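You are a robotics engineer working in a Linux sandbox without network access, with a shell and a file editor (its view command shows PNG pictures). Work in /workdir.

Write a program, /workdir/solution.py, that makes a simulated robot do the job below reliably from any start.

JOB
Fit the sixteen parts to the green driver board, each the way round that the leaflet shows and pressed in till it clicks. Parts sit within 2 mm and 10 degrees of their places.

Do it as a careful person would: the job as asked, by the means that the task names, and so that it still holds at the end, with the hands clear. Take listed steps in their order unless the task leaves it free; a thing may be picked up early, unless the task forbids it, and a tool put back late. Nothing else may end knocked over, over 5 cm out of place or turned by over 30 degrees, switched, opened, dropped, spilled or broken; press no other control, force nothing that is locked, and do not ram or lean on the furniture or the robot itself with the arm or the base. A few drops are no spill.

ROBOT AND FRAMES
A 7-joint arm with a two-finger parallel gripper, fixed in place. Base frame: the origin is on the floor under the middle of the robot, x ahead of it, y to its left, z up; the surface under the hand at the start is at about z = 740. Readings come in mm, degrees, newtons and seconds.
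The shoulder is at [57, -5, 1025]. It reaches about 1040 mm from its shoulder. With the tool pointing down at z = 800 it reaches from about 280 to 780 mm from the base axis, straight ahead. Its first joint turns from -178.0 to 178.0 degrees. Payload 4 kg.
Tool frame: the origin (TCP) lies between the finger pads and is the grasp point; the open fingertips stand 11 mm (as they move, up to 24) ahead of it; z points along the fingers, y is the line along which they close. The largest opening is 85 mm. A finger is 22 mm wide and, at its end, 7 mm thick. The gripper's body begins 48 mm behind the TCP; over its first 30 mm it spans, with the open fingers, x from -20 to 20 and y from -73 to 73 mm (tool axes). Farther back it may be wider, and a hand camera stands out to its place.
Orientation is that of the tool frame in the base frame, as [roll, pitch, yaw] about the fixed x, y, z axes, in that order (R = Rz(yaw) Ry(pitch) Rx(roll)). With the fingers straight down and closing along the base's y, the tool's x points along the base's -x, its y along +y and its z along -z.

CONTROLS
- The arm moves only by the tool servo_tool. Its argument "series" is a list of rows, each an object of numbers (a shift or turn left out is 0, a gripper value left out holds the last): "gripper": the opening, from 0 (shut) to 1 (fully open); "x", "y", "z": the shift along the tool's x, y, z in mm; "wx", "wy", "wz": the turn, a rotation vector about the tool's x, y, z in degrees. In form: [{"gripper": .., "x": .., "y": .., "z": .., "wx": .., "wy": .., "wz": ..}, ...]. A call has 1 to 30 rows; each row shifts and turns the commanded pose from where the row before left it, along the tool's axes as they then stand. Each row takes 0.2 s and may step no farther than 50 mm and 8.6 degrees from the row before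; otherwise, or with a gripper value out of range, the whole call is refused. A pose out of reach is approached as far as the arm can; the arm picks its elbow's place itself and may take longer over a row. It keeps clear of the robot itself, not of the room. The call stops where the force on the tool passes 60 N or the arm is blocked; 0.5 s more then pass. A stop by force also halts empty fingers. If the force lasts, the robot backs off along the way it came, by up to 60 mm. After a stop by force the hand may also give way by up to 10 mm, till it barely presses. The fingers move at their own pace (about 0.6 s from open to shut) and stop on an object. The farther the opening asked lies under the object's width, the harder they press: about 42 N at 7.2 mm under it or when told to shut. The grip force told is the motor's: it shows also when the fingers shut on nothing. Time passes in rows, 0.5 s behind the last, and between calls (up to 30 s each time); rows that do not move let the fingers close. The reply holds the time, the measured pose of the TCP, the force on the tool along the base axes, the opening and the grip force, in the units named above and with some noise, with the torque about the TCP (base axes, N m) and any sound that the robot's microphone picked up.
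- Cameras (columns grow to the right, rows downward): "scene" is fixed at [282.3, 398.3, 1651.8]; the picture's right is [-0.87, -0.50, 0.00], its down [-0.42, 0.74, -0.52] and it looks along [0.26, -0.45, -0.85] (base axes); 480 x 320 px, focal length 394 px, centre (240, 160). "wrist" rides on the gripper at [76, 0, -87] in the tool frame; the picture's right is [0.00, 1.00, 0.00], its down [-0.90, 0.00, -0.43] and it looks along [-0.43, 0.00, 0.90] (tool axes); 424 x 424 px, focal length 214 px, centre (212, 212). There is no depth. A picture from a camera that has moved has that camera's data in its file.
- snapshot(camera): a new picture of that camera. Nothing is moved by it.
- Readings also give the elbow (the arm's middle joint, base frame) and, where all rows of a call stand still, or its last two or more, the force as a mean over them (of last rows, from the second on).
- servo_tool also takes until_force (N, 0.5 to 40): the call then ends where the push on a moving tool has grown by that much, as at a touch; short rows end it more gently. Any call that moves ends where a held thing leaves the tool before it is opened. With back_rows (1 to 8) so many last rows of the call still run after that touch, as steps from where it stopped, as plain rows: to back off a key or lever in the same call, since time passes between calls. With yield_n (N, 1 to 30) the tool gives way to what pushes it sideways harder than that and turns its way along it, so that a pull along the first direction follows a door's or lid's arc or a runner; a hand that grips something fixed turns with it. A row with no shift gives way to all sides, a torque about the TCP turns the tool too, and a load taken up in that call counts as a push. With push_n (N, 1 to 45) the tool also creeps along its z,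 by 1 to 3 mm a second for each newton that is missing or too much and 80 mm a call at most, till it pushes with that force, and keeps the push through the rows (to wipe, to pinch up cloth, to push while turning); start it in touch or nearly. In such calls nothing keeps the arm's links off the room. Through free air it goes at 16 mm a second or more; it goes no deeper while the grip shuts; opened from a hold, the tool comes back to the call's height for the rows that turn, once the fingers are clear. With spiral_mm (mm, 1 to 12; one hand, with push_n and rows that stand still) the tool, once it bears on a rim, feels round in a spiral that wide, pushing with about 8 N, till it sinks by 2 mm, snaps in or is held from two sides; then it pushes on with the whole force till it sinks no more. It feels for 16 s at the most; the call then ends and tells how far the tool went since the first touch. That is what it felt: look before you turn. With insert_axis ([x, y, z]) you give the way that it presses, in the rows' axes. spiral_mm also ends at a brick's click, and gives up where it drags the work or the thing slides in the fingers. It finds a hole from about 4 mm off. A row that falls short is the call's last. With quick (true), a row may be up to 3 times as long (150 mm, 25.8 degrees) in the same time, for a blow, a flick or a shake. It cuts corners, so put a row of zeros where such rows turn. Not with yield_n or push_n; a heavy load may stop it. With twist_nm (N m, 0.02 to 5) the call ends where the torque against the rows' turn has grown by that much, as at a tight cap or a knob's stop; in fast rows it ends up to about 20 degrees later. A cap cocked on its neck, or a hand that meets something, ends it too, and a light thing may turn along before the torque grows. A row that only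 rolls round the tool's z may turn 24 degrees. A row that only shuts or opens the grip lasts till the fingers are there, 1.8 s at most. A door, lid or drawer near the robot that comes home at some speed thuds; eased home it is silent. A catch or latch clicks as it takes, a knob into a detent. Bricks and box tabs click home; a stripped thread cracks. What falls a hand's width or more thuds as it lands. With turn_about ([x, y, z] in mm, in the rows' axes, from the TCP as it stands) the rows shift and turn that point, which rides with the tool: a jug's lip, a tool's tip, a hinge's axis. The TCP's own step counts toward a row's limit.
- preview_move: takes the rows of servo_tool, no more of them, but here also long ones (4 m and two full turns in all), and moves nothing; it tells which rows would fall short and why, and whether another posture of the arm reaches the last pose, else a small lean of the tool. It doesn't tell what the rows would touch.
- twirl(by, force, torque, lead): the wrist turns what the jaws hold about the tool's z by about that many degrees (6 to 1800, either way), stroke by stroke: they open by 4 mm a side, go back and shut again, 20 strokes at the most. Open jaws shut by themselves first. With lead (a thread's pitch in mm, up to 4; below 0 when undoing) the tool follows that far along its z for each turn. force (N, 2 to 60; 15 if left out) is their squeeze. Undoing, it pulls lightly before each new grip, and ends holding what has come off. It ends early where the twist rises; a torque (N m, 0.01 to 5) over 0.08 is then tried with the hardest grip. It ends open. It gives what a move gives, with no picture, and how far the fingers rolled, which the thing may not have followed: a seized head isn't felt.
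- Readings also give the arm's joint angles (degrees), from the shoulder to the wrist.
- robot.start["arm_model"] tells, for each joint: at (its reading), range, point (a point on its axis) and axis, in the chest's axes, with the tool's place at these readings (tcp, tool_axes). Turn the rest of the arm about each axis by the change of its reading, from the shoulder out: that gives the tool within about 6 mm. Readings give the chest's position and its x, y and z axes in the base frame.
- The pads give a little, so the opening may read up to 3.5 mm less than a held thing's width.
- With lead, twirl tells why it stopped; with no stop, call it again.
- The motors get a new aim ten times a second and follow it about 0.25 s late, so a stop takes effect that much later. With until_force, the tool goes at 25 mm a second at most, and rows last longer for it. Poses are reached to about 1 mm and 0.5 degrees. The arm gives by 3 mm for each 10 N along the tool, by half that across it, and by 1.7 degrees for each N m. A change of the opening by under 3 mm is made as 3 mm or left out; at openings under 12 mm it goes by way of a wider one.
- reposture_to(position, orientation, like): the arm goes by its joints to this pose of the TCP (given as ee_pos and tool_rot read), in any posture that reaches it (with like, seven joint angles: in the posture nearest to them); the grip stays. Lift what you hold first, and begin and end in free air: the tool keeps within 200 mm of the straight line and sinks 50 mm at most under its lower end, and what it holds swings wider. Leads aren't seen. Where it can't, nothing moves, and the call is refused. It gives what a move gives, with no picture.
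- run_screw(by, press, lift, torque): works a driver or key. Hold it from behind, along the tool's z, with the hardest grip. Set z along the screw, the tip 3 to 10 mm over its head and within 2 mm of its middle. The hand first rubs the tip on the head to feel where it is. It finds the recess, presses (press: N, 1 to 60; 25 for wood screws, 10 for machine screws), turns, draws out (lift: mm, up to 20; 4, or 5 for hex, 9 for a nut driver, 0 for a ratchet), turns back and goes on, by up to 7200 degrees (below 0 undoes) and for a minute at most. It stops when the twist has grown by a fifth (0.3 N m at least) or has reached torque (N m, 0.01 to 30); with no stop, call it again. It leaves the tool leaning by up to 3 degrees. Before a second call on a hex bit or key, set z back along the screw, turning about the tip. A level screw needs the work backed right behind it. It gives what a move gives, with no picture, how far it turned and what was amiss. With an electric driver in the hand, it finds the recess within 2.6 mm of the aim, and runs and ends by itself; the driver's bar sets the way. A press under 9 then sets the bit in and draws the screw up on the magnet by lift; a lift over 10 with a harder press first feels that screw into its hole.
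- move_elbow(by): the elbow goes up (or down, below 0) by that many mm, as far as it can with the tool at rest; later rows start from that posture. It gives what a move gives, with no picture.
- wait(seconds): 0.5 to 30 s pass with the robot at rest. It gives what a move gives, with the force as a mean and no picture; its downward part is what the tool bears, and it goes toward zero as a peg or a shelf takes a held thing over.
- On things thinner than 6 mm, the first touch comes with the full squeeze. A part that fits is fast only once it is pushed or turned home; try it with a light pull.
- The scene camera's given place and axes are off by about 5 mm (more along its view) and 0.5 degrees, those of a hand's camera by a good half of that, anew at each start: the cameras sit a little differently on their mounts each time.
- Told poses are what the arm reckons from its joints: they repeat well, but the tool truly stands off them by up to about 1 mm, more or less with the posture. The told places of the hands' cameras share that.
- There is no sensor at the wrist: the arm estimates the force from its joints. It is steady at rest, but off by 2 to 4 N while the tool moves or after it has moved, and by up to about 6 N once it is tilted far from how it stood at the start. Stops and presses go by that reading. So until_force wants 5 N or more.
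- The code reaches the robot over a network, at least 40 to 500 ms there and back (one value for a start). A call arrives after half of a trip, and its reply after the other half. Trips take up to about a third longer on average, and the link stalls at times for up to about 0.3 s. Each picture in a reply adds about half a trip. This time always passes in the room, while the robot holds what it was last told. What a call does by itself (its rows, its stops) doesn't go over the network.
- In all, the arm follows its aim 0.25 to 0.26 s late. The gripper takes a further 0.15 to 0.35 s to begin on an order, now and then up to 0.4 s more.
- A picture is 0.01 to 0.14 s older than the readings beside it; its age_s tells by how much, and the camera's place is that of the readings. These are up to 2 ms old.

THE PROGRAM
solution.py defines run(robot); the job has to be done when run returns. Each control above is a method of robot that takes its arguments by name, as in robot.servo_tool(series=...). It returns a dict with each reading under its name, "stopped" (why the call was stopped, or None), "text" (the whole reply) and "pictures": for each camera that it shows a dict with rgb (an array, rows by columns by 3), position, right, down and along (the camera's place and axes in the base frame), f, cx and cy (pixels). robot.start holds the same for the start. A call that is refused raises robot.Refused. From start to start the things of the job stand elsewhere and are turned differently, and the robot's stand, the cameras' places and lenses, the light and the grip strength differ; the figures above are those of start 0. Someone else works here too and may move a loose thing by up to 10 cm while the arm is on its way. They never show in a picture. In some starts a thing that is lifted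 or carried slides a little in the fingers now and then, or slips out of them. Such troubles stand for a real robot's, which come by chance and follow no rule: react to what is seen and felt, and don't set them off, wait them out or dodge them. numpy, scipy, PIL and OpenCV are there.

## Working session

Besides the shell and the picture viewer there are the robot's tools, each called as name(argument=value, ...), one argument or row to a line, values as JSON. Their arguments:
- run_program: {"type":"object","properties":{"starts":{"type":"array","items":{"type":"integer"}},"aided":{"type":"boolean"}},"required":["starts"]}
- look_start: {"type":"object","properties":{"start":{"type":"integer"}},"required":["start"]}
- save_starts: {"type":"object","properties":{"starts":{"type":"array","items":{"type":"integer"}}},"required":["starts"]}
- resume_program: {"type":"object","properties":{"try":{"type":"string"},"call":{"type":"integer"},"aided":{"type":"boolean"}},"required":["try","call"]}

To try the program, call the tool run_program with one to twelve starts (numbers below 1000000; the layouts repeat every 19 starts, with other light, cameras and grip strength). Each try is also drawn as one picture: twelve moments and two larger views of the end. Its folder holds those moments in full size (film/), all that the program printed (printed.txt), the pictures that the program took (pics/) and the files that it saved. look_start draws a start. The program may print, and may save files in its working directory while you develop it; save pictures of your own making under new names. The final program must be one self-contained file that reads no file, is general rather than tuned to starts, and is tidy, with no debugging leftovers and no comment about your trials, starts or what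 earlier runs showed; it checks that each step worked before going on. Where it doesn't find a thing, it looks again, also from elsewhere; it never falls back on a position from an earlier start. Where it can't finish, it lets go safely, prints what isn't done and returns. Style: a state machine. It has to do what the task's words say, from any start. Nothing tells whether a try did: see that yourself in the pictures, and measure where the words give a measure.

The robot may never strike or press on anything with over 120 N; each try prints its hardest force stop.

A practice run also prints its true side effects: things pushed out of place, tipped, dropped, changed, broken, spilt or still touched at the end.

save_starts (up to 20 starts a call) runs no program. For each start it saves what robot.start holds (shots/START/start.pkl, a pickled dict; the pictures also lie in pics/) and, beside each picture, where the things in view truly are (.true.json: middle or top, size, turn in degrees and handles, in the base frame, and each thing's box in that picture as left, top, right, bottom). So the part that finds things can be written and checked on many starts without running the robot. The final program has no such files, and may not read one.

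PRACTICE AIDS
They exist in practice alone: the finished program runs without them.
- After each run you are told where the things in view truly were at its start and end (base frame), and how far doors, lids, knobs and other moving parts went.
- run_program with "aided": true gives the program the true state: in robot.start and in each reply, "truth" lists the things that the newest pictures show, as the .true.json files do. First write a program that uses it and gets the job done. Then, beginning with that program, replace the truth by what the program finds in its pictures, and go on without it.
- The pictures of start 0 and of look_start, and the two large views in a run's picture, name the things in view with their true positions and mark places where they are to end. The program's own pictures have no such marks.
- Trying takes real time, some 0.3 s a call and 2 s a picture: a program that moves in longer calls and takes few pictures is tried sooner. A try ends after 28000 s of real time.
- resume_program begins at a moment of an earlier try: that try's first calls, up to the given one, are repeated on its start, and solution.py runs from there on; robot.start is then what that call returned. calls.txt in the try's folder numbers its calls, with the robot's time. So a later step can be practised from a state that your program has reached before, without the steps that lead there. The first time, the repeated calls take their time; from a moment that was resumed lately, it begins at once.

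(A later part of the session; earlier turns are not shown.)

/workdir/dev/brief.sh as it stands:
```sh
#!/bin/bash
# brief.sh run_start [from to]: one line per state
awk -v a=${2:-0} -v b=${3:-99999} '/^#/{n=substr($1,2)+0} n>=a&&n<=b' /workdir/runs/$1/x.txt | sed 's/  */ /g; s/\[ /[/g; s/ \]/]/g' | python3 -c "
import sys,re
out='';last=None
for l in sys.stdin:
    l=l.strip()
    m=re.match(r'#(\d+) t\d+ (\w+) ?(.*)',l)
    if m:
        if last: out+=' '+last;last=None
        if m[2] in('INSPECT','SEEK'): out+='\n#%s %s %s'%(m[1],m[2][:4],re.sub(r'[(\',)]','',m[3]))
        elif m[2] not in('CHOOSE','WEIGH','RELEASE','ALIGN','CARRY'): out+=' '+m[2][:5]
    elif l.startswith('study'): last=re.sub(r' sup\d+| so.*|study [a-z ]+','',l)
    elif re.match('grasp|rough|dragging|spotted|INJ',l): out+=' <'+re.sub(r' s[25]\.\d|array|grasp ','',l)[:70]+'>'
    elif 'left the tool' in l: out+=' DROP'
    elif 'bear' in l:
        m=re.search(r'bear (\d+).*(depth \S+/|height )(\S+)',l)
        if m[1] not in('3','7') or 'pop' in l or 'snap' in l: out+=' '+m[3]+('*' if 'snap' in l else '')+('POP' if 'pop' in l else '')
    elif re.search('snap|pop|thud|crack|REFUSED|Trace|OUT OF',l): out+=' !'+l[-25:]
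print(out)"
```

```bash
cd /workdir && cat src/j_job.py
```

```text
# --------------------------------------------------------------------------- the job

SURVEY = [(550, 0, (-330, -60, 210, 480)), (650, 15, (360, 100, -160, -380)), (770, 25, (-260, -30, 200, 430))]
SURVEY_SHIFTS = [(0, 0, 1000), (-45, 70, 965), (-70, -60, 980), (-130, 20, 955)]
HOVER, PROBES = 4.5, [0, 1, -1, 0]
WIPE = np.array([(2.8, 0), (-2.8, 0), (0, 0), (0, 1.8), (0, -1.8), (0, 0)])
PICKS_PER_ROUND, ROUNDS = 12, 2


class Job:
    """A state machine: each state is a method that does one step, checks it and gives the next state."""

    def __init__(self, robot):
        self.arm = Arm(robot)
        self.board = self.ground = None
        self.loose, self.fitted, self.mirages = [], {}, []
        self.tries, self.surveys, self.round = collections.Counter(), 0, 1
        # The socket being filled, the part for it and the search for that part.
        self.socket = self.part = self.last_place = None
        self.searches, self.unsure = 0, False
        # The part's pose in the tool when it was gripped and now, and the plan for it.
        self.gripped = self.hold = self.plan = self.twin = self.place = None
        self.width = 0
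        # The board as it shows around the socket, its pose under the push, and the tries at this socket.
        self.local = self.tipped = None
        self.borne = self.misses = self.presses = 0

    # ---- what is known

    def bodies(self, without=None):
        """The shapes and poses of the sockets and of all parts but one."""
        return ([(s.shape, self.board @ s.mouth) for s in SOCKETS] + [(SHAPES[s.kind], self.board @ pose) for s, pose in self.fitted.items()]
                + [(p.shape, p.pose) for p in self.loose if p is not without])

    def obstacles(self, without=None):
        if self.ground is None:
            return Obstacles(Relief(np.full(Relief.SIZE, BOARD_TOP + 30, "f4")))
        return Obstacles(self.ground.relief.with_bodies([(BOARD_SHAPE, self.board)] + self.bodies(without)))

    def bedding(self):
        """The relief that loose parts rest on."""
        return self.ground.relief.with_bodies([(BOARD_SHAPE, self.board)] + self.bodies()[:len(SOCKETS) + len(self.fitted)])

    def evidences(self, views, without=None):
        bodies = self.bodies(without)
        return [Evidence(view, self.ground, self.board, bodies) for view in views]

    def missing(self):
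        return collections.Counter(s.kind for s in SOCKETS if s not in self.fitted) - collections.Counter(p.kind for p in self.loose)

    def is_over_board(self, place, margin=0):
        return (np.abs((self.board.inv() @ place)[:2]) < BOARD_SHAPE.hi[:2] + margin).all()

    def replace(self, old, new=None):
        self.loose = [p for p in self.loose if p is not old] + ([new] if new else [])
        if old is self.part:
            self.part = new

    def spot_missing(self, views):
        """Adds the parts that these views show and that are not known yet."""
        def is_new(part):
            return not any(map(part.overlaps, self.loose)) and not any(
                kind == part.kind and np.linalg.norm(place - part.middle) < 12 for kind, place in self.mirages)

        while self.missing() and (found := spot_parts(self.evidences(views), self.missing(), self.ground, self.bedding(), is_new)):
            self.loose += found

    def study(self, part, views):
        """Sightings, the best first, of a loose part from the views that show its place."""
        evidences = showing(self.evidences(views, part), part.middle, 6)
        return locate(part.kind, evidences, part.pose, self.bedding(), self.bodies(part)) if evidences else []

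    def spots(self, obstacles):
        return free_spots(self.ground, obstacles, self.arm.aim.t, [place for _, place in self.mirages])

    def refind_board(self, views):
        """Fits the board, which may have been pushed or have tipped, to new views. Tells whether it is there."""
        others = [(p.shape, p.pose) for p in self.loose]
        board, _, misfit = fit_board(views, self.board, (None, None, 2.2, 1.5, 1, 0.7, 0.7), self.fitted, others)
        if misfit < BOARD_MISFIT:
            self.board = board
        return misfit < BOARD_MISFIT

    def track_board(self, views, others=()):
        """Finds the board as it shows around the socket in new views. Tells whether it is still in its place."""
        others = [(p.shape, p.pose) for p in self.loose] + list(others)
        self.local, misfits = adjust_board(views, self.board, self.socket, self.fitted, others)
        moved = np.linalg.norm(self.local @ self.socket.mouth.t - self.board @ self.socket.mouth.t)
        return moved < 3.5 and (len(misfits) < 3 or np.median(misfits) < BOARD_MISFIT)

    def track_held(self, view, jarred=False):
        """Follows the part in the fingers. Tells whether it is there."""
        if self.arm.is_empty:
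            return False
        self.hold = in_hand(self.socket.kind, view, self.gripped, self.bodies(), jarred)
        return True

    def is_askew(self):
        """Whether the opening tells that the part is not held across the planned faces."""
        return not -3.2 < self.arm.gap - self.width < 2.2

    def offset(self, pose, board):
        """A part's pose in the frame of the socket's mouth."""
        return (board @ Pose(self.twin, self.socket.mouth.t)).inv() @ pose

    # ---- looking

    def look_at(self, place, earlier=(), distance=110):
        """A view of a place from a new side, as a list; empty if the camera cannot get there."""
        obstacles = self.obstacles()
        pose = viewpoint(place, obstacles, self.arm.aim, earlier, distance)
        return [self.arm.look()] if pose and self.arm.travel(pose, obstacles, gap=OPEN) else []

    def look_around(self, places, distance):
        views = []
        for place in places:
            views += self.look_at(place, views, distance)
        return views

    def look_over_board(self, count):
        return self.look_around([self.board @ (x, 0, 0) for x in np.linspace(-50, 50, count)], 160)

    def look_over_table(self):
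        views, obstacles = [], self.obstacles()
        shift = np.array(SURVEY_SHIFTS[self.surveys % len(SURVEY_SHIFTS)])
        self.surveys += 1
        for x, lean, ys in SURVEY:
            for y in ys:
                axes = pointing_down(0, leaning(lean, 0))
                if self.arm.travel(Pose(axes, shift + (x, min(y, 480 - shift[1]), 0) - axes @ CAMERA_IN_TOOL.t), obstacles, gap=OPEN):
                    views.append(self.arm.look())
        return views

    # ---- states: finding things

    def survey(self):
        """Finds the tray, the leaflet, the board and the parts, and calibrates the camera's mount on the board."""
        views = self.look_over_table()
        board, tray = spot_board(views), find_tray(views)
        leaflet = tray and (find_leaflet(views, tray) or tray @ Pose(turn(LEAFLET_LEAN * Y), (TRAY_SHAPE.hi[0] + 20, 0, 0)))
        if board and tray:
            self.board, self.ground = board, Ground(views, tray, leaflet)
            if near := self.look_over_board(5):
                board = fit_board(near, board, (None,), self.fitted)[0]
                self.board, self.arm.mount, misfit = fit_board(near + views, board, (None, None, 2.2, 1.5, 1, 0.7, 0.7), self.fitted, calibrate=True)
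                if misfit < BOARD_MISFIT:
                    self.ground, self.loose = Ground(views, find_tray(views) or tray, leaflet), []
                    self.spot_missing(views + near)
                    return self.choose
        self.tries["survey"] += 1
        return self.survey if self.tries["survey"] < 5 else self.leave

    def choose(self):
        """Takes up the next empty socket in the leaflet's order, and a part for it."""
        waiting = [s for s in SOCKETS if s not in self.fitted and self.tries[s] < PICKS_PER_ROUND * self.round]
        if not waiting:
            return self.review
        if waiting[0] is not self.socket:
            self.socket, self.searches = waiting[0], 0
        parts = [p for p in self.loose if p.kind == self.socket.kind]
        if not parts:
            return self.seek
        self.part = min(parts, key=lambda p: (not self.is_over_board(p.middle),
                                              np.linalg.norm(p.middle - self.arm.aim.t) + 300 * self.doubt() * RANDOM.random()))
        return self.inspect

    def doubt(self):
        """How much chance is let into the plans, so that what has failed is not done again the same way."""
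        return min(1.5 * self.tries["failures", self.socket], 6)

    def failed(self, state):
        self.tries["failures", self.socket] += 1
        return state

    def seek(self):
        """Looks for a part that is not where it was: first around its last place, then all over the table."""
        self.searches += 1
        if self.last_place is not None:
            places = [self.last_place + turn(bearing * Z) @ X * 45 for bearing in (0, 120, 240)]
            views = self.look_around(places, 190) + (self.look_over_board(3) if self.is_over_board(self.last_place, 50) else [])
            self.last_place = None
        elif self.searches < 8:
            views = self.look_over_table() + self.look_over_board(4)
            if not self.refind_board(views):
                return self.survey
            self.loose = [p for p in self.loose if (near := showing(self.evidences(views, p), p.middle, 3))
                          and Sighting(p.kind, p.pose, None, 0.17, near, None).support > 0]
        else:
            self.tries[self.socket] = PICKS_PER_ROUND * self.round
            return self.choose
        self.spot_missing(views)
        return self.seek if self.searches == 1 and self.missing()[self.socket.kind] else self.choose

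    def inspect(self):
        """Looks at the part from several sides until it is sure how it lies, and at its neighbours with it."""
        if self.tries[self.socket] >= PICKS_PER_ROUND * self.round:
            return self.choose
        views, sightings = self.look_at(self.part.middle), None
        for count in range(2, 7):
            views += self.look_at(self.part.middle, views)
            found = self.study(self.part, views)
            if not found or not found[0].is_real():
                if found and found[0].support > 0 and count < 4:
                    continue
                return self.dismiss(views)
            self.replace(self.part, found[0])
            if sightings is None:
                self.study_neighbours(views)
            sightings = found
            if count > 2 and lead(sightings) > 0.145 - 0.015 * count and self.part.misfit < (0.45 if self.part.kind in MODULE_TOPS else 0.27):
                break
        self.unsure = lead(sightings) < 0.07 and self.part.kind != "capacitor" and self.tries["unsure", self.socket] < 2
        self.tries["unsure", self.socket] += self.unsure
        self.mirages = [m for m in self.mirages if m[0] != self.part.kind]
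        return self.pick

    def study_neighbours(self, views):
        self.spot_missing(views)
        for other in [p for p in self.loose if p is not self.part and np.linalg.norm(p.middle - self.part.middle) < 65]:
            if (seen := self.study(other, views)) and not seen[0].overlaps(self.part):
                self.replace(other, seen[0] if seen[0].is_real() else None)

    def dismiss(self, views):
        """Notes that the part is not where it seemed to be."""
        self.mirages.append((self.part.kind, self.part.middle))
        self.last_place = self.part.middle
        self.replace(self.part)
        self.spot_missing(views)
        self.tries[self.socket] += 0.5
        return self.choose

    # ---- states: handling a part

    def pick(self):
        """Chooses a grasp, checks the part's place from just above it, and takes it."""
        self.tries[self.socket] += 1
        arm, part, obstacles = self.arm, self.part, self.obstacles(self.part)
        sunk = np.clip(self.bedding().clearance(part.pose @ part.shape.tips), -2, 2)
        part.pose = part.pose.shifted(-sunk * Z)
        self.plan = Plan(self.socket, self.board, obstacles)
        choice, rough = self.plan.first_grasp(part.pose, obstacles, self.doubt()), False
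        if choice is None or self.tries["failures", self.socket] % 4 == 3:
            choice, rough = rough_grasp(part, obstacles, self.doubt()), True
            if choice is None or self.tries["failures", self.socket] % 4 == 2:
                return self.drag
            self.failed(None)
        _, grasp, self.width, slack = choice
        tool = part.pose @ grasp
        fingers = tool @ hand_points(self.width, slack)[0]
        gap, away = obstacles.fine.clearance(fingers), unit(Z - tool.R[2, 1] * tool.R[:, 1])
        height = max((part.pose @ part.shape.tips)[:, 2].max() - fingers[:, 2].min() + 6, 14)
        if not arm.travel(tool.shifted(height * away), self.obstacles(), gap=self.width + 2 * slack):
            return self.failed(self.inspect)

        view, expected = arm.look(), part.pose.shifted(sunk * Z)
        prior = (expected, information(Pose(t=part.middle), expected.t, (0.5, 0.5, 0.35), (0.8, 0.8, 1)))
        seen = Sighting(part.kind, *refine(part.kind, [view], expected, self.bodies(part), prior=prior, wary=True), self.evidences([view], part), None)
        if seen.support < 0.15 * part.support and not seen.is_real() or np.linalg.norm(seen.middle - part.middle) > 4:
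            return self.failed(self.inspect)

        tool = seen.pose @ grasp
        arm.reach(tool.shifted(height * away), rest=0)
        reached = arm.reach(tool.shifted(3 * away), rest=0)
        feels_ground = gap < (3 if "fuse" in part.kind else 1)
        if reached and not arm.reach(tool.shifted(-(gap + 2.5) * feels_ground * away), 0.7):
            arm.shift(0.3 * away)
        if reached:
            tool = arm.measured()
            arm.grip(self.width)
        gripped = reached and not arm.is_empty
        if not gripped:
            arm.open(self.width + 2 * slack)
        arm.shift(8 * away, 4, rest=0)
        arm.shift(24 * Z, rest=2)
        if not gripped:
            return self.failed(self.inspect)
        self.replace(part)
        self.last_place = part.middle
        hold = tool.inv() @ seen.pose
        hold = Pose(swing(hold.R @ grasp.R[:, 1], Y) @ hold.R, hold @ part.shape.middle) @ Pose(t=-part.shape.middle)
        self.hold = self.gripped = hold.shifted(-(hold @ grasp.t)[1] * Y)
        return self.put_aside if rough or self.is_askew() else self.weigh

    def drag(self):
        """Slides a part that cannot be gripped to a better place, with a fingertip on its top."""
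        arm, part = self.arm, self.part
        if choice := dragging(part, self.board, self.ground, self.obstacles(part), self.doubt()):
            _, tool, gap, shift = choice
            if arm.travel(tool.shifted(40 * Z), self.obstacles(), gap=gap):
                arm.reach(tool.shifted(4 * Z), 5, rest=0)
                arm.push(-Z, 5, 10)
                arm.follow([arm.aim.shifted(shift)], 3, push_n=5, insert_axis=(arm.aim.R.T @ -Z).tolist())
                arm.withdraw(45 * Z)
                part.pose, part.middle = part.pose.shifted(shift * 0.7), part.middle + shift * 0.7
        return self.failed(self.inspect)

    def weigh(self):
        """Sees how the part sits in the fingers, and decides whether it can go in like that."""
        if not self.track_held(self.arm.look()):
            return self.lost
        middle, obstacles = SHAPES[self.socket.kind].middle, self.obstacles()
        if "fuse" in self.socket.kind and np.linalg.norm(self.hold @ middle - self.gripped @ middle) > 2 + self.doubt() / 3:
            return self.failed(self.put_aside)
        costs = self.plan.entries(self.hold, self.width, obstacles, twins(self.socket.kind))
        cost, self.twin = costs.min(), twins(self.socket.kind)[costs.argmin()]
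        if cost >= REGRASP or self.unsure:
            other, self.place = self.plan.staging(self.hold, self.width, self.spots(obstacles), obstacles, self.doubt())
            if other < cost + 50 * self.unsure:
                self.tries["stagings", self.socket] += 1
                return self.stage if self.tries["stagings", self.socket] < 4 else self.failed(self.stage)
        self.misses = 0
        return self.carry if np.isfinite(cost) else self.failed(self.put_aside)

    def load(self):
        return self.hold @ lattice(SHAPES[self.socket.kind].solids, 5)

    def stage(self):
        """Sets the part down on another side, or turned, for a better grasp."""
        arm = self.arm
        if not arm.travel((self.place @ self.hold.inv()).shifted(14 * Z), self.obstacles(), self.load()):
            return self.failed(self.put_aside)
        view = arm.look()
        if not self.track_held(view):
            return self.lost
        return self.set_down(self.place @ self.hold.inv(), view)

    def put_aside(self):
        """Sets the part down as it hangs, on free ground."""
        arm, obstacles = self.arm, self.obstacles()
        if not arm.is_empty:
            tool = setting_down(arm.aim, self.load(), self.spots(obstacles), self.width, obstacles)
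            if arm.travel(tool.shifted(16 * Z), obstacles, self.load()):
                return self.set_down(tool, arm.look())
            self.tries["stuck"] += 1
            if not arm.is_empty:
                return self.put_aside if self.tries["stuck"] < 12 else self.leave
        return self.lost

    def set_down(self, tool, view):
        arm, kind = self.arm, self.socket.kind
        if arm.reach(tool.shifted(4 * Z), rest=0):
            arm.reach(tool.shifted(-4 * Z), 0.7)
        if arm.is_empty:
            return self.lost
        pose = arm.measured() @ self.hold
        arm.open(max(self.width, arm.gap) + 2 * WIDE)
        arm.withdraw(35 * unit(Z - tool.R[2, 1] * tool.R[:, 1]))
        self.part = Sighting(kind, pose, None, 0.17, self.evidences([view]), None)
        self.loose.append(self.part)
        self.hold = None
        return self.inspect

    def lost(self):
        """The part has left the fingers: it is looked for below them."""
        self.hold, self.last_place, self.searches = None, np.array([*(self.arm.aim @ (0, 0, 20))[:2], FOAM]), 0
        self.mirages = []
        self.arm.shift(max(BOARD_TOP + 85 - self.arm.aim.t[2], 0) * Z)
        return self.seek

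    # ---- states: fitting a part

    def over_socket(self, height, probe=0):
        """The tool pose that holds the part this high over its socket. A probe moves it in the way in which its hold is least sure."""
        place = self.local @ Pose(self.twin, self.socket.mouth.t + height * Z)
        if self.socket.kind == "capacitor":
            return place @ Pose(turn(math.copysign(12, turn_of(self.gripped.R.T @ self.hold.R)[2]) * probe * Z)) @ self.hold.inv()
        tool = place @ self.hold.inv()
        return tool.shifted(1.8 * probe * np.cross(place.R[:, 2], tool.R[:, 1]))

    def socket_axes(self):
        """The directions along and across the socket."""
        return self.local.R.T[np.argsort(-self.socket.shape.hi[:2])]

    def observe(self):
        """Follows the held part and the board in a new view. Gives the state to go to if one of them is gone."""
        view = self.arm.look()
        if not self.track_held(view, self.misses > 0):
            return self.lost
        if self.is_askew():
            self.arm.shift(25 * Z)
            return self.failed(self.put_aside)
        if not self.track_board([view], [(SHAPES[self.socket.kind], view.tool @ self.hold)]):
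            self.arm.shift(25 * Z)
            return self.failed(self.resurvey)
        return None

    def resurvey(self):
        """Frees the hand and finds the board anew."""
        if self.hold:
            self.put_aside()
        return self.choose if self.refind_board(self.look_over_board(4)) else self.survey

    def carry(self):
        """Brings the part over its socket."""
        self.local = self.board
        if not self.arm.travel(self.over_socket(30), self.obstacles(), self.load()):
            return self.lost if self.arm.is_empty else self.failed(self.put_aside)
        return self.observe() or self.align

    def align(self):
        """Steers the pins over the socket's mouth by what the camera sees of both."""
        arm, probe = self.arm, PROBES[self.misses]
        for _ in range(4):
            if not np.isfinite(self.plan.entries(self.hold, self.width, self.obstacles(), [self.twin])[0]):
                arm.shift(25 * Z)
                return self.failed(self.put_aside)
            arm.reach(self.over_socket(HOVER, probe), 5, rest=2)
            if trouble := self.observe():
                return trouble
            goal = self.over_socket(HOVER, probe)
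            if np.linalg.norm(goal.t - arm.measured().t) < 2 and goal.angle_to(arm.measured()) < 2:
                break
        if arm.measured().t[2] > goal.t[2] + 3:
            return self.failed(self.unblock)
        arm.trim(goal, self.hold.t)
        return self.insert

    def unblock(self):
        """Something is in the way at the socket: frees the hand and goes to see what it is."""
        self.arm.withdraw(25 * Z)
        self.put_aside()
        self.arm.clicked, self.presses = False, 0
        return self.verify if not self.hold and self.look_at(self.board @ self.socket.mouth.t) else self.recover

    def bear(self, force, rest, wipe=()):
        """Pushes towards the socket with this force. It makes up for the arm's give, and goes along where the board tips."""
        arm, mouth = self.arm, self.socket.mouth.t
        board = pressed(self.local, mouth, force, self.ground.relief)
        down = -board.R[:, 2]
        goal = (board @ self.tipped.inv() @ arm.aim).shifted((self.tipped @ mouth - board @ mouth) @ down * down + (self.borne - force) * arm.give())
        arm.push(down, force, rest, [goal, *(goal.shifted(step @ self.socket_axes()) for step in wipe)])
        self.tipped, self.borne = board, force

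    def pins(self):
        """Where the held part's pins are in the frame of the socket's mouth, by the deeper of the two reckonings of the hold."""
        now, first = (self.offset(self.arm.measured() @ hold, self.tipped).t for hold in (self.hold, self.gripped))
        return np.array([*now[:2], min(now[2], first[2])])

    def insert(self):
        """Wipes the pins into the socket's mouth under a light push, then pushes harder until they click, stick or slip aside."""
        arm, slipped = self.arm, False
        arm.shift((1.5 - HOVER) * self.local.R[:, 2], 1.5, rest=0)
        if arm.is_empty:
            return self.lost
        self.tipped, self.borne, arm.clicked = self.local, 0, False
        self.bear(5, 8)
        if self.pins()[2] > -3.5 and not arm.is_empty:
            self.bear(11, 3, WIPE * (0.7 if "fuse" in self.socket.kind else 1))
        entered = self.pins()
        for force, least_depth in ((17, -math.inf), (24, -math.inf), (31, 2.5)):
            if not (arm.clicked or slipped or arm.is_empty) and -self.pins()[2] > least_depth:
                self.bear(force, 10)
                slipped = np.linalg.norm((self.pins() - entered)[:2]) > 2
        deep = -self.pins()[2] > 3.5 - 0.25 * self.misses and not slipped
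        if not arm.is_empty:
            self.bear(7, 8)
        if arm.clicked and self.pins()[2] < 3.5 or deep and not arm.is_empty:
            return self.release
        if arm.is_empty:
            return self.lost
        self.misses += 1
        arm.withdraw(14 * Z)
        return self.observe() or self.align if self.misses < len(PROBES) and not slipped else self.failed(self.put_aside)

    def release(self):
        arm = self.arm
        arm.open(arm.gap + 3.5)
        arm.withdraw(self.local.R[:, 2] * (SHAPES[self.socket.kind].hi[2] + 12))
        self.hold, self.presses = None, 0
        return self.verify

    def verify(self):
        """Checks the board's place. A part that has clicked is fitted; any other is looked at: it stands proud or has fallen over."""
        arm, socket, kind = self.arm, self.socket, self.socket.kind
        arm.open(45)
        views = [arm.look()]
        clicked, arm.clicked = arm.clicked, False
        pose = Pose(self.twin, socket.home.t if clicked else socket.mouth.t - 3 * Z)
        if clicked:
            self.fitted[socket] = pose
        if self.track_board(views, [(SHAPES[kind], self.board @ pose)] * (not clicked)):
            self.board = slid(self.board, self.local, socket.mouth.t)
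        elif not self.refind_board(self.look_over_board(4)):
            return self.survey
        if clicked:
            return self.choose
        pose = self.board @ pose
        prior = (pose, information(pose, pose.t, (0.7, 0.7, 2), (6, 6, 2)))
        self.part = Sighting(kind, *refine(kind, views, pose, self.bodies(), prior=prior), self.evidences(views), None)
        if self.part.misfit > 0.4 or not self.stands_in_socket(self.part) or self.presses > 1:
            for _ in range(2):
                views += self.look_at(self.part.middle, views)
            if (found := self.study(self.part, views)) and found[0].is_real():
                self.part = found[0]
                if not self.stands_in_socket(self.part):
                    self.presses = math.inf
                elif self.presses and self.offset(self.part.pose, self.board).t[2] < socket.home.t[2] + 0.7:
                    return self.settle
        if self.presses < 3:
            return self.press
        self.loose.append(self.part)
        return self.failed(self.inspect)

    def stands_in_socket(self, part):
        offset = min((self.offset(part.pose @ Pose(twin), self.board) for twin in twins(part.kind)), key=Pose().angle_to)
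        return np.linalg.norm(offset.t[:2]) < 2.2 and offset.t[2] < 0.5 and offset.angle_to(Pose()) < 11

    def press(self):
        """Feels with the shut fingertips how high the part stands and, if it is in its socket, presses it home."""
        arm, socket, up = self.arm, self.socket, self.board.R[:, 2]
        top = socket.home.t + self.twin @ MODULE_TOPS.get(socket.kind, (0, 0, SHAPES[socket.kind].hi[2]))
        cost, tool = poking(self.board @ top, self.obstacles(), arm.aim.R)
        self.presses += 1
        self.loose.append(self.part)
        ready = np.isfinite(cost) and arm.travel(tool.shifted(14 * up), self.obstacles(), gap=0, margin=6)
        self.loose.pop()
        if not ready:
            return self.verify

        def height():
            return (self.tipped.inv() @ (arm.measured() @ (tool.inv() @ (self.board @ top))) - top)[2]

        self.local, self.tipped, self.borne, home = self.board, self.board, 0, False
        arm.reach(tool.shifted(1 * up), 3)
        self.bear(6, 8)
        if -2.5 < height() < 5.5:
            for force in (22, 28 + 4 * self.presses):
                if not arm.clicked:
                    self.bear(force, 12)
            home = self.presses > 1 and height() < 0.8
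        else:
            self.presses = math.inf
        self.bear(3, 6)
        arm.withdraw(40 * up)
        return self.settle if home else self.verify

    def settle(self):
        """The part is as deep as it goes, though no click was heard."""
        self.fitted[self.socket] = Pose(self.twin, self.socket.home.t)
        return self.choose

    # ---- states: ending

    def review(self):
        """Looks the board over. Feels for a part that does not show in its socket or may have popped out, and goes back to sockets that are empty."""
        views = self.look_over_board(4)
        if views and self.refind_board(views):
            for socket in self.fitted:
                shaken = any(np.linalg.norm(place - self.board @ socket.mouth.t) < 55 for place in self.arm.pops)
                if not self.tries["reviewed", socket] and (shaken or looks_empty(views, self.board, socket, self.fitted)):
                    self.tries["reviewed", socket] += 1
                    pose = self.fitted.pop(socket)
                    self.socket, self.twin, self.presses = socket, pose.R, 1
                    self.part = Sighting(socket.kind, self.board @ pose, None, 0.17, self.evidences(views[:1]), None)
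                    return self.press
        self.round += 1
        return self.choose if len(self.fitted) < len(SOCKETS) and self.round <= ROUNDS else self.leave

    def recover(self):
        """After a call that was refused: takes the hand up and frees it."""
        self.tries["refused"] += 1
        self.arm.withdraw(30 * Z)
        if self.tries["refused"] > 8:
            return self.leave
        if self.hold:
            return self.put_aside
        return self.choose if self.ground else self.survey

    def leave(self):
        """Lets go, takes the hand clear and tells what is not done."""
        arm = self.arm
        if self.hold and not arm.is_empty:
            arm.shift(-90 * Z, 4, until_force=TOUCH)
            arm.open(arm.gap + 2 * WIDE)
        arm.shift(max(BOARD_TOP + 190 - arm.aim.t[2], 0) * Z)
        arm.open(OPEN)
        left = [s.kind for s in SOCKETS if s not in self.fitted]
        print("Not fitted: " + ", ".join(left) + "." if left else "All sixteen parts are fitted.")


def run(robot):
    job = Job(robot)
    state = job.survey
    while state:
        try:
            state = state()
        except robot.Refused:
            state = None if state == job.leave else job.leave if state == job.recover else job.recover
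```

```bash
cd /workdir && for s in 18 39 40; do echo "== $s"; dev/brief.sh 032_start$s; done
```

```text
== 18
 SURVE <spotted [('relay', [715, 280, 765]), ('relay', [727, -66, 771]), ('con>
#65 INSP controller 0 3 [754.8 216.5 756.8] tilt0 mis0.22 lead0.63 PICK <2.3 w18.0 tilt+7> INSER 0.7 2.0 5.4* VERIF
#108 INSP chip 1 3 [522.7 321. 755.1] tilt0 mis0.30 lead0.25 PICK <3.7 w16.4 tilt+0> INSER 1.4 3.1 3.3 3.4 3.5 INSER 0.2 1.8 3.3 3.4 3.5 VERIF PRESS 5.4 5.1 4.9 VERIF PRESS 5.4 4.9 4.6 0.0* VERIF
#192 INSP capacitor 2 5 [789.5 -118.1 758.4] tilt89 mis0.19 lead0.08 PICK <7.7 w15.6 tilt+45> INSER 0.8 6.3* VERIF
#248 INSP power module 3 3 [783.2 -13.1 762.3] tilt19 mis0.39 lead0.49 PICK <7.0 w20.3 tilt-35> PUT_A DROP LOST
#281 SEEK power module 3 <spotted [('power ', [540, 4, 757])]>
#302 INSP power module 3 3 [539.8 4. 759.4] tilt0 mis0.45 lead0.46 PICK <2.9 w20.3 tilt-7> INSER 0.7 1.3 1.8 4.9 5.0 VERIF PRESS 7.8 VERIF 3 [478.4 95.9 777.6] tilt8 mis0.29 lead0.66
#362 INSP power module 3 3 [478.1 95.9 777.5] tilt7 mis0.40 lead0.84 PICK <2.6 w20.3 tilt+0> INSER 0.5 2.5 4.6* VERIF
#406 INSP driver 4 3 [698.6 100.9 760.] tilt0 mis0.33 lead0.74 PICK <1.8 w15.1 tilt+0> INSER 4.6 4.7 4.8 4.8 VERIF PRESS 2.3 0.8* VERIF
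#464 INSP driver 5 3 [517. 367.3 760.2] tilt0 mis0.39 lead0.58 PICK <1.8 w15.1 tilt+0> INSER 5.2 5.4 5.4 5.5 VERIF PRESS 2.0 0.9* VERIF
#521 INSP driver 6 3 [610.7 419.4 766.3] tilt0 mis0.28 lead1.08 PICK <1.9 w15.1 tilt+0> INSER 2.1 5.4 5.4 5.5 5.6 VERIF PRESS 2.0 0.9* VERIF
#579 INSP driver 7 3 [787.8 498.7 760.9] tilt0 mis0.19 lead0.73 PICK <7.5 w15.1 tilt+44> INSER 4.3 4.4 4.5 4.5 VERIF PRESS 1.8 0.4* VERIF
#633 INSP plug 8 3 [578.5 259.2 759.7] tilt1 mis0.19 lead0.17 PICK <1.5 w12.6 tilt-1> INSER 0.5 0.6 0.8 1.0 INSER -0.7 -0.6 -0.6 -0.5 INSER 0.4 2.2 5.9* VERIF
#707 INSP plug 9 3 [508.5 435.2 760.1] tilt2 mis0.18 lead0.13 PICK <1.5 w12.6 tilt+2> INSER 0.1 2.6 5.6* VERIF
#751 INSP plug 10 3 [583. 474.6 766.3] tilt0 mis0.13 lead0.25 PICK <1.7 w12.6 tilt+8> INSER 0.3 2.4 5.7* VERIF
#796 INSP plug 11 3 [610.7 532.8 751.8] tilt0 mis0.13 lead0.17 PICK <2.1 w15.6 tilt+15> INSER 0.2 2.2 5.3* VERIF
#838 INSP yellow fuse 12 6 [796.4 -171.9 752.8] tilt88 mis0.31 lead0.20 PICK <21.0 w18.8 tilt+16> PUT_A
#880 INSP yellow fuse 12 6 [546.1 -38.5 751.9] tilt87 mis0.34 lead0.24 PICK <10.1 w18.8 tilt+42> INSER -1.4 -0.2 5.2* VERIF
#933 INSP red fuse 13 3 [644.9 -41.3 757.9] tilt86 mis0.21 lead0.37 PICK <18.7 w18.8 tilt-4> PUT_A
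#965 INSP red fuse 13 6 [544.2 -41.1 751.7] tilt86 mis0.26 lead0.26 PICK <10.3 w18.8 tilt-34> INSER -1.6 1.1 5.1* VERIF
#1018 INSP relay 14 5 [714.7 279.3 765.5] tilt0 mis0.27 lead0.74 PICK <1.6 w28.4 tilt+7> INSER 1.8 2.6 6.8* VERIF
#1069 INSP relay 15 3 [727.4 -67.1 771.6] tilt0 mis0.17 lead0.88 PICK <1.0 w12.5 tilt+0> INSER 0.9 3.1 5.6* VERIF REVIE PRESS -0.4 -1.0 -1.3 SETTL REVIE LEAVE
== 39
 SURVE <spotted [('relay', [529, -144, 765]), ('contro', [756, 77, 756]), ('po> <spotted [('driver', [552, 461, 769])]>
#54 INSP controller 0 3 [755.7 76.2 755.3] tilt2 mis0.30 lead0.52 PICK <1.9 w18.0 tilt+2> INSER 0.9 1.9 3.7 5.2* VERIF
#100 INSP chip 1 3 [798.5 391.2 753.1] tilt1 mis0.22 lead0.24 PICK <10.1 w16.4 tilt-31> INSER 1.5 3.3 3.3 3.3 3.4 INSER 3.0 3.1 3.1 3.2 3.2 INSER 2.2 3.3 3.3 3.4 3.5 VERIF 3 [547. 112. 776.] tilt10 mis0.37 lead0.21 PRESS 4.4 -0.5* VERIF
#194 INSP capacitor 2 6 [681.6 -79.8 762.9] tilt90 mis0.23 lead0.04 PICK <14.1 w15.6 tilt+8> STAGE
#233 INSP capacitor 2 6 [610. -48.1 762.4] tilt89 mis0.35 lead0.03 PICK <7.2 w15.6 tilt+52> INSER 0.8 3.1 6.0* VERIF
#280 INSP power module 3 3 [712.8 -23.9 764.9] tilt0 mis0.35 lead0.67 PICK <1.7 w20.3 tilt+0> INSER 0.3 2.2 4.4* VERIF
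#326 INSP driver 4 3 [801.1 223.7 759.6] tilt0 mis0.40 lead0.80 PICK <3.9 w15.1 tilt-14> INSER 0.8 3.7 3.9 4.8* VERIF
#371 INSP driver 5 6 [552.8 459.3 764.8] tilt1 mis0.55 lead1.05 PICK <1.8 w15.1 tilt+1> INSER 4.5 4.8 5.0* 4.2POP VERIF PRESS 1.2 0.1* VERIF
#441 INSP driver 6 3 [626.2 524.6 750.4] tilt2 mis0.43 lead0.85 PICK <5.4 w20.1 tilt+17> INSER 3.7 4.1 5.4* VERIF
#487 INSP driver 7 3 [686.6 509.3 757.9] tilt0 mis0.36 lead0.86 PICK <4.7 w15.1 tilt-22> INSER 3.8 4.0 4.0 4.1 VERIF PRESS 1.5 0.2* VERIF
#541 INSP plug 8 4 [571.4 327.2 765.2] tilt1 mis0.21 lead0.11 PICK <1.5 w12.6 tilt+1> INSER 0.6 2.6 6.4* VERIF
#588 INSP plug 9 3 [627.1 362.7 764.5] tilt2 mis0.24 lead0.22 PICK <1.5 w12.6 tilt+2> INSER 0.5 2.6 6.5* VERIF
#630 INSP plug 10 3 [514. 418.5 758.6] tilt0 mis0.21 lead0.19 PICK <1.5 w12.6 tilt+0> INSER 1.0 2.7 6.8* VERIF
#673 INSP plug 11 3 [520.2 488.2 758.4] tilt0 mis0.20 lead0.23 PICK <1.5 w12.6 tilt+0> INSER 1.2 3.1 4.3 7.3* VERIF
#720 INSP yellow fuse 12 6 [624.5 -157.1 756.9] tilt102 mis0.34 lead0.17 PICK <25.4 w18.8 tilt+20> STAGE
#761 INSP yellow fuse 12 6 [390.1 -361.5 742.8] tilt88 mis0.38 lead0.31 PICK <11.4 w18.8 tilt+58> INSER -1.8 0.3 2.0 5.7* VERIF
#811 INSP red fuse 13 3 [564.8 -172. 751.8] tilt86 mis0.25 lead0.29 PICK <13.3 w18.8 tilt+56> INSER -1.7 0.4 1.6 5.4* VERIF
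#861 INSP relay 14 3 [748.1 148.4 763.9] tilt1 mis0.19 lead0.87 PICK <1.3 w12.5 tilt+1> INSER 0.9 1.7 3.3 6.0* VERIF
#904 INSP relay 15 3 [529.4 -143.5 764.6] tilt0 mis0.17 lead0.92 PICK <1.0 w12.5 tilt+0> INSER 1.4 3.2 4.1 6.6* VERIF REVIE PRESS -0.4 -0.9 -1.5 SETTL REVIE LEAVE
== 40
 SURVE <spotted [('relay', [714, 50, 766]), ('relay', [731, -255, 770]), ('pow>
#64 INSP controller 0 3 [717.7 103.7 756.] tilt1 mis0.29 lead0.57 PICK <2.2 w18.0 tilt+1>
#91 INSP controller 0 3 [720.1 107.1 755.8] tilt0 mis0.25 lead0.53 PICK <2.7 w18.0 tilt+0> INSER 0.8 1.1 3.1 6.7* VERIF
#143 INSP chip 1 3 [676.3 276.9 760.4] tilt1 mis0.23 lead0.22 PICK <3.5 w35.6 tilt-1> INSER 0.8 2.7 5.4* VERIF
#183 INSP capacitor 2 <spotted [('relay', [505, -148, 765])]> 5 [494.7 -315.9 748.5] tilt93 mis0.27 lead0.08 PICK <25.4 w15.6 tilt-18> STAGE
#219 INSP capacitor 2 5 [541.8 -239.4 756.6] tilt90 mis0.17 lead0.12 PICK <29.4 w15.6 tilt+8> STAGE DROP PUT_A LOST
#254 SEEK capacitor 2 <spotted [('capaci', [795, -541, 748])]>
#264 INSP capacitor 2 2 [803.1 -536.8 752.9] tilt42 sup-597 mis0.09 lead0.03
#271 SEEK capacitor 2
#283 SEEK capacitor 2 <spotted [('relay', [687, 71, 755]), ('capaci', [549, -234, 757])]>
#346 INSP capacitor 2 4 [546.4 -238.3 757.1] tilt90 mis0.23 lead0.13 PICK <31.2 w15.6 tilt-29> STAGE
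#381 INSP capacitor 2 6 [541. -240.6 763.4] tilt179 mis0.11 lead0.10 PICK <18.0 w15.6 tilt-37> STAGE
#425 INSP capacitor 2 6 [416.7 -330.2 747.8] tilt89 mis0.26 lead0.02 PICK <6.1 w15.6 tilt+59> INSER -0.0 1.5 1.6 1.7 INSER 0.4 0.5 0.5 0.5 INSER 0.1 3.0 6.0* VERIF
#509 INSP power module 3 3 [679.2 -36.2 758.7] tilt0 mis0.39 lead0.48 PICK <1.9 w20.3 tilt+0> INSER 0.6 2.8 5.5* VERIF
#551 INSP driver 4 4 [517.4 205.7 759.] tilt0 mis0.40 lead0.94 PICK <1.9 w15.1 tilt+0> INSER 4.1 4.2 4.3 4.3 VERIF PRESS 3.5 2.0* VERIF
#608 INSP driver 5 3 [785.6 103.6 759.] tilt0 mis0.32 lead0.72 PICK <2.6 w15.1 tilt-7> INSER 3.0 3.1 3.3 4.1* VERIF
#653 INSP driver 6 3 [621.6 264.5 765.2] tilt0 mis0.40 lead1.14 PICK <1.9 w15.1 tilt+0> INSER 2.8 4.0 4.0 4.1 4.1 VERIF PRESS 3.3 1.9* VERIF
#712 INSP driver 7 3 [782.7 249.6 759.1] tilt1 mis0.27 lead0.95 PICK <4.2 w20.1 tilt+16> INSER 5.3 5.5 5.7 5.7 VERIF PRESS 1.8 0.2* VERIF
#771 INSP plug 8 3 [518.9 247.8 756.9] tilt92 mis0.16 lead0.16 PICK <8.6 w12.6 tilt+39> DROP LOST
#797 SEEK plug 8 <spotted [('plug', [631, -45, 757])]>
#820 INSP plug 8 3 [629.8 -44.8 756.8] tilt88 mis0.12 lead0.17 PICK <12.1 w12.6 tilt-28> INSER -3.5 -0.4 1.0 3.9 PUT_A
#871 INSP plug 8 3 [577. 167.7 765.1] tilt1 mis0.15 lead0.30 PICK <1.6 w12.6 tilt+1> INSER -1.4 0.5 1.7 4.5* VERIF
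#917 INSP plug 9 3 [582.4 272.4 764.9] tilt1 mis0.14 lead0.16 PICK <1.6 w12.6 tilt+1> INSER -1.1 1.3 4.7* VERIF
#959 INSP plug 10 3 [799.6 209.5 759.] tilt1 mis0.10 lead0.32 PICK <2.4 w15.6 tilt-16> INSER -1.5 0.5 2.7* VERIF
#1001 INSP plug 11 3 [604.2 344.9 746.3] tilt89 mis0.12 lead0.32 PICK <13.3 w15.6 tilt+0> STAGE
#1040 INSP plug 11 3 [419.9 332.7 746.7] tilt88 mis0.13 lead0.24 PICK <5.4 w15.6 tilt+51> DROP LOST
#1069 SEEK plug 11 <spotted [('plug', [457, 180, 747])]>
#1079 INSP plug 11 3 [456.6 179.6 745.9] tilt89 mis0.11 lead0.25 PICK <13.1 w15.6 tilt-37> STAGE
#1110 INSP plug 11 4 [421.1 331.8 750.2] tilt1 mis0.11 lead0.09 PICK <1.6 w12.6 tilt+1> INSER -1.7 0.1 0.8 4.3* VERIF
#1155 INSP yellow fuse 12 6 [568.6 -296.6 751.6] tilt88 mis0.27 lead0.29 PICK <9.1 w18.8 tilt+50> INSER -1.6 -1.5 -0.6 -0.6 INSER -1.0 5.0 5.5 5.5 5.7 VERIF 3 [460.6 59. 764.3] tilt84 mis0.59 lead0.18
#1234 INSP yellow fuse 12 6 [460.6 59.3 764.5] tilt83 mis0.42 lead0.19 PICK <11.9 w18.8 tilt+53> INSER 0.3 1.5 3.6 6.7* VERIF
#1294 INSP red fuse 13 3 [569. -331. 753.4] tilt71 mis0.23 lead0.29 PICK <10.6 w18.8 tilt-20> PUT_A
#1327 INSP red fuse 13 3 [412.9 -334.8 742.7] tilt86 mis0.16 lead0.31 PICK <11.2 w18.8 tilt-33> INSER -1.8 -0.1 2.0 5.1* VERIF
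#1371 INSP relay 14 6 [687.9 71.5 755.1] tilt90 mis0.27 lead0.46 PICK <6.3 w28.4 tilt+45> INSER -0.3 2.4 6.0* VERIF
#1425 INSP relay 15 3 [730.5 -256.2 770.3] tilt0 mis0.16 lead0.33 PICK <1.4 w12.5 tilt-7> INSER 1.2 3.0 4.0 5.8* VERIF REVIE LEAVE
```

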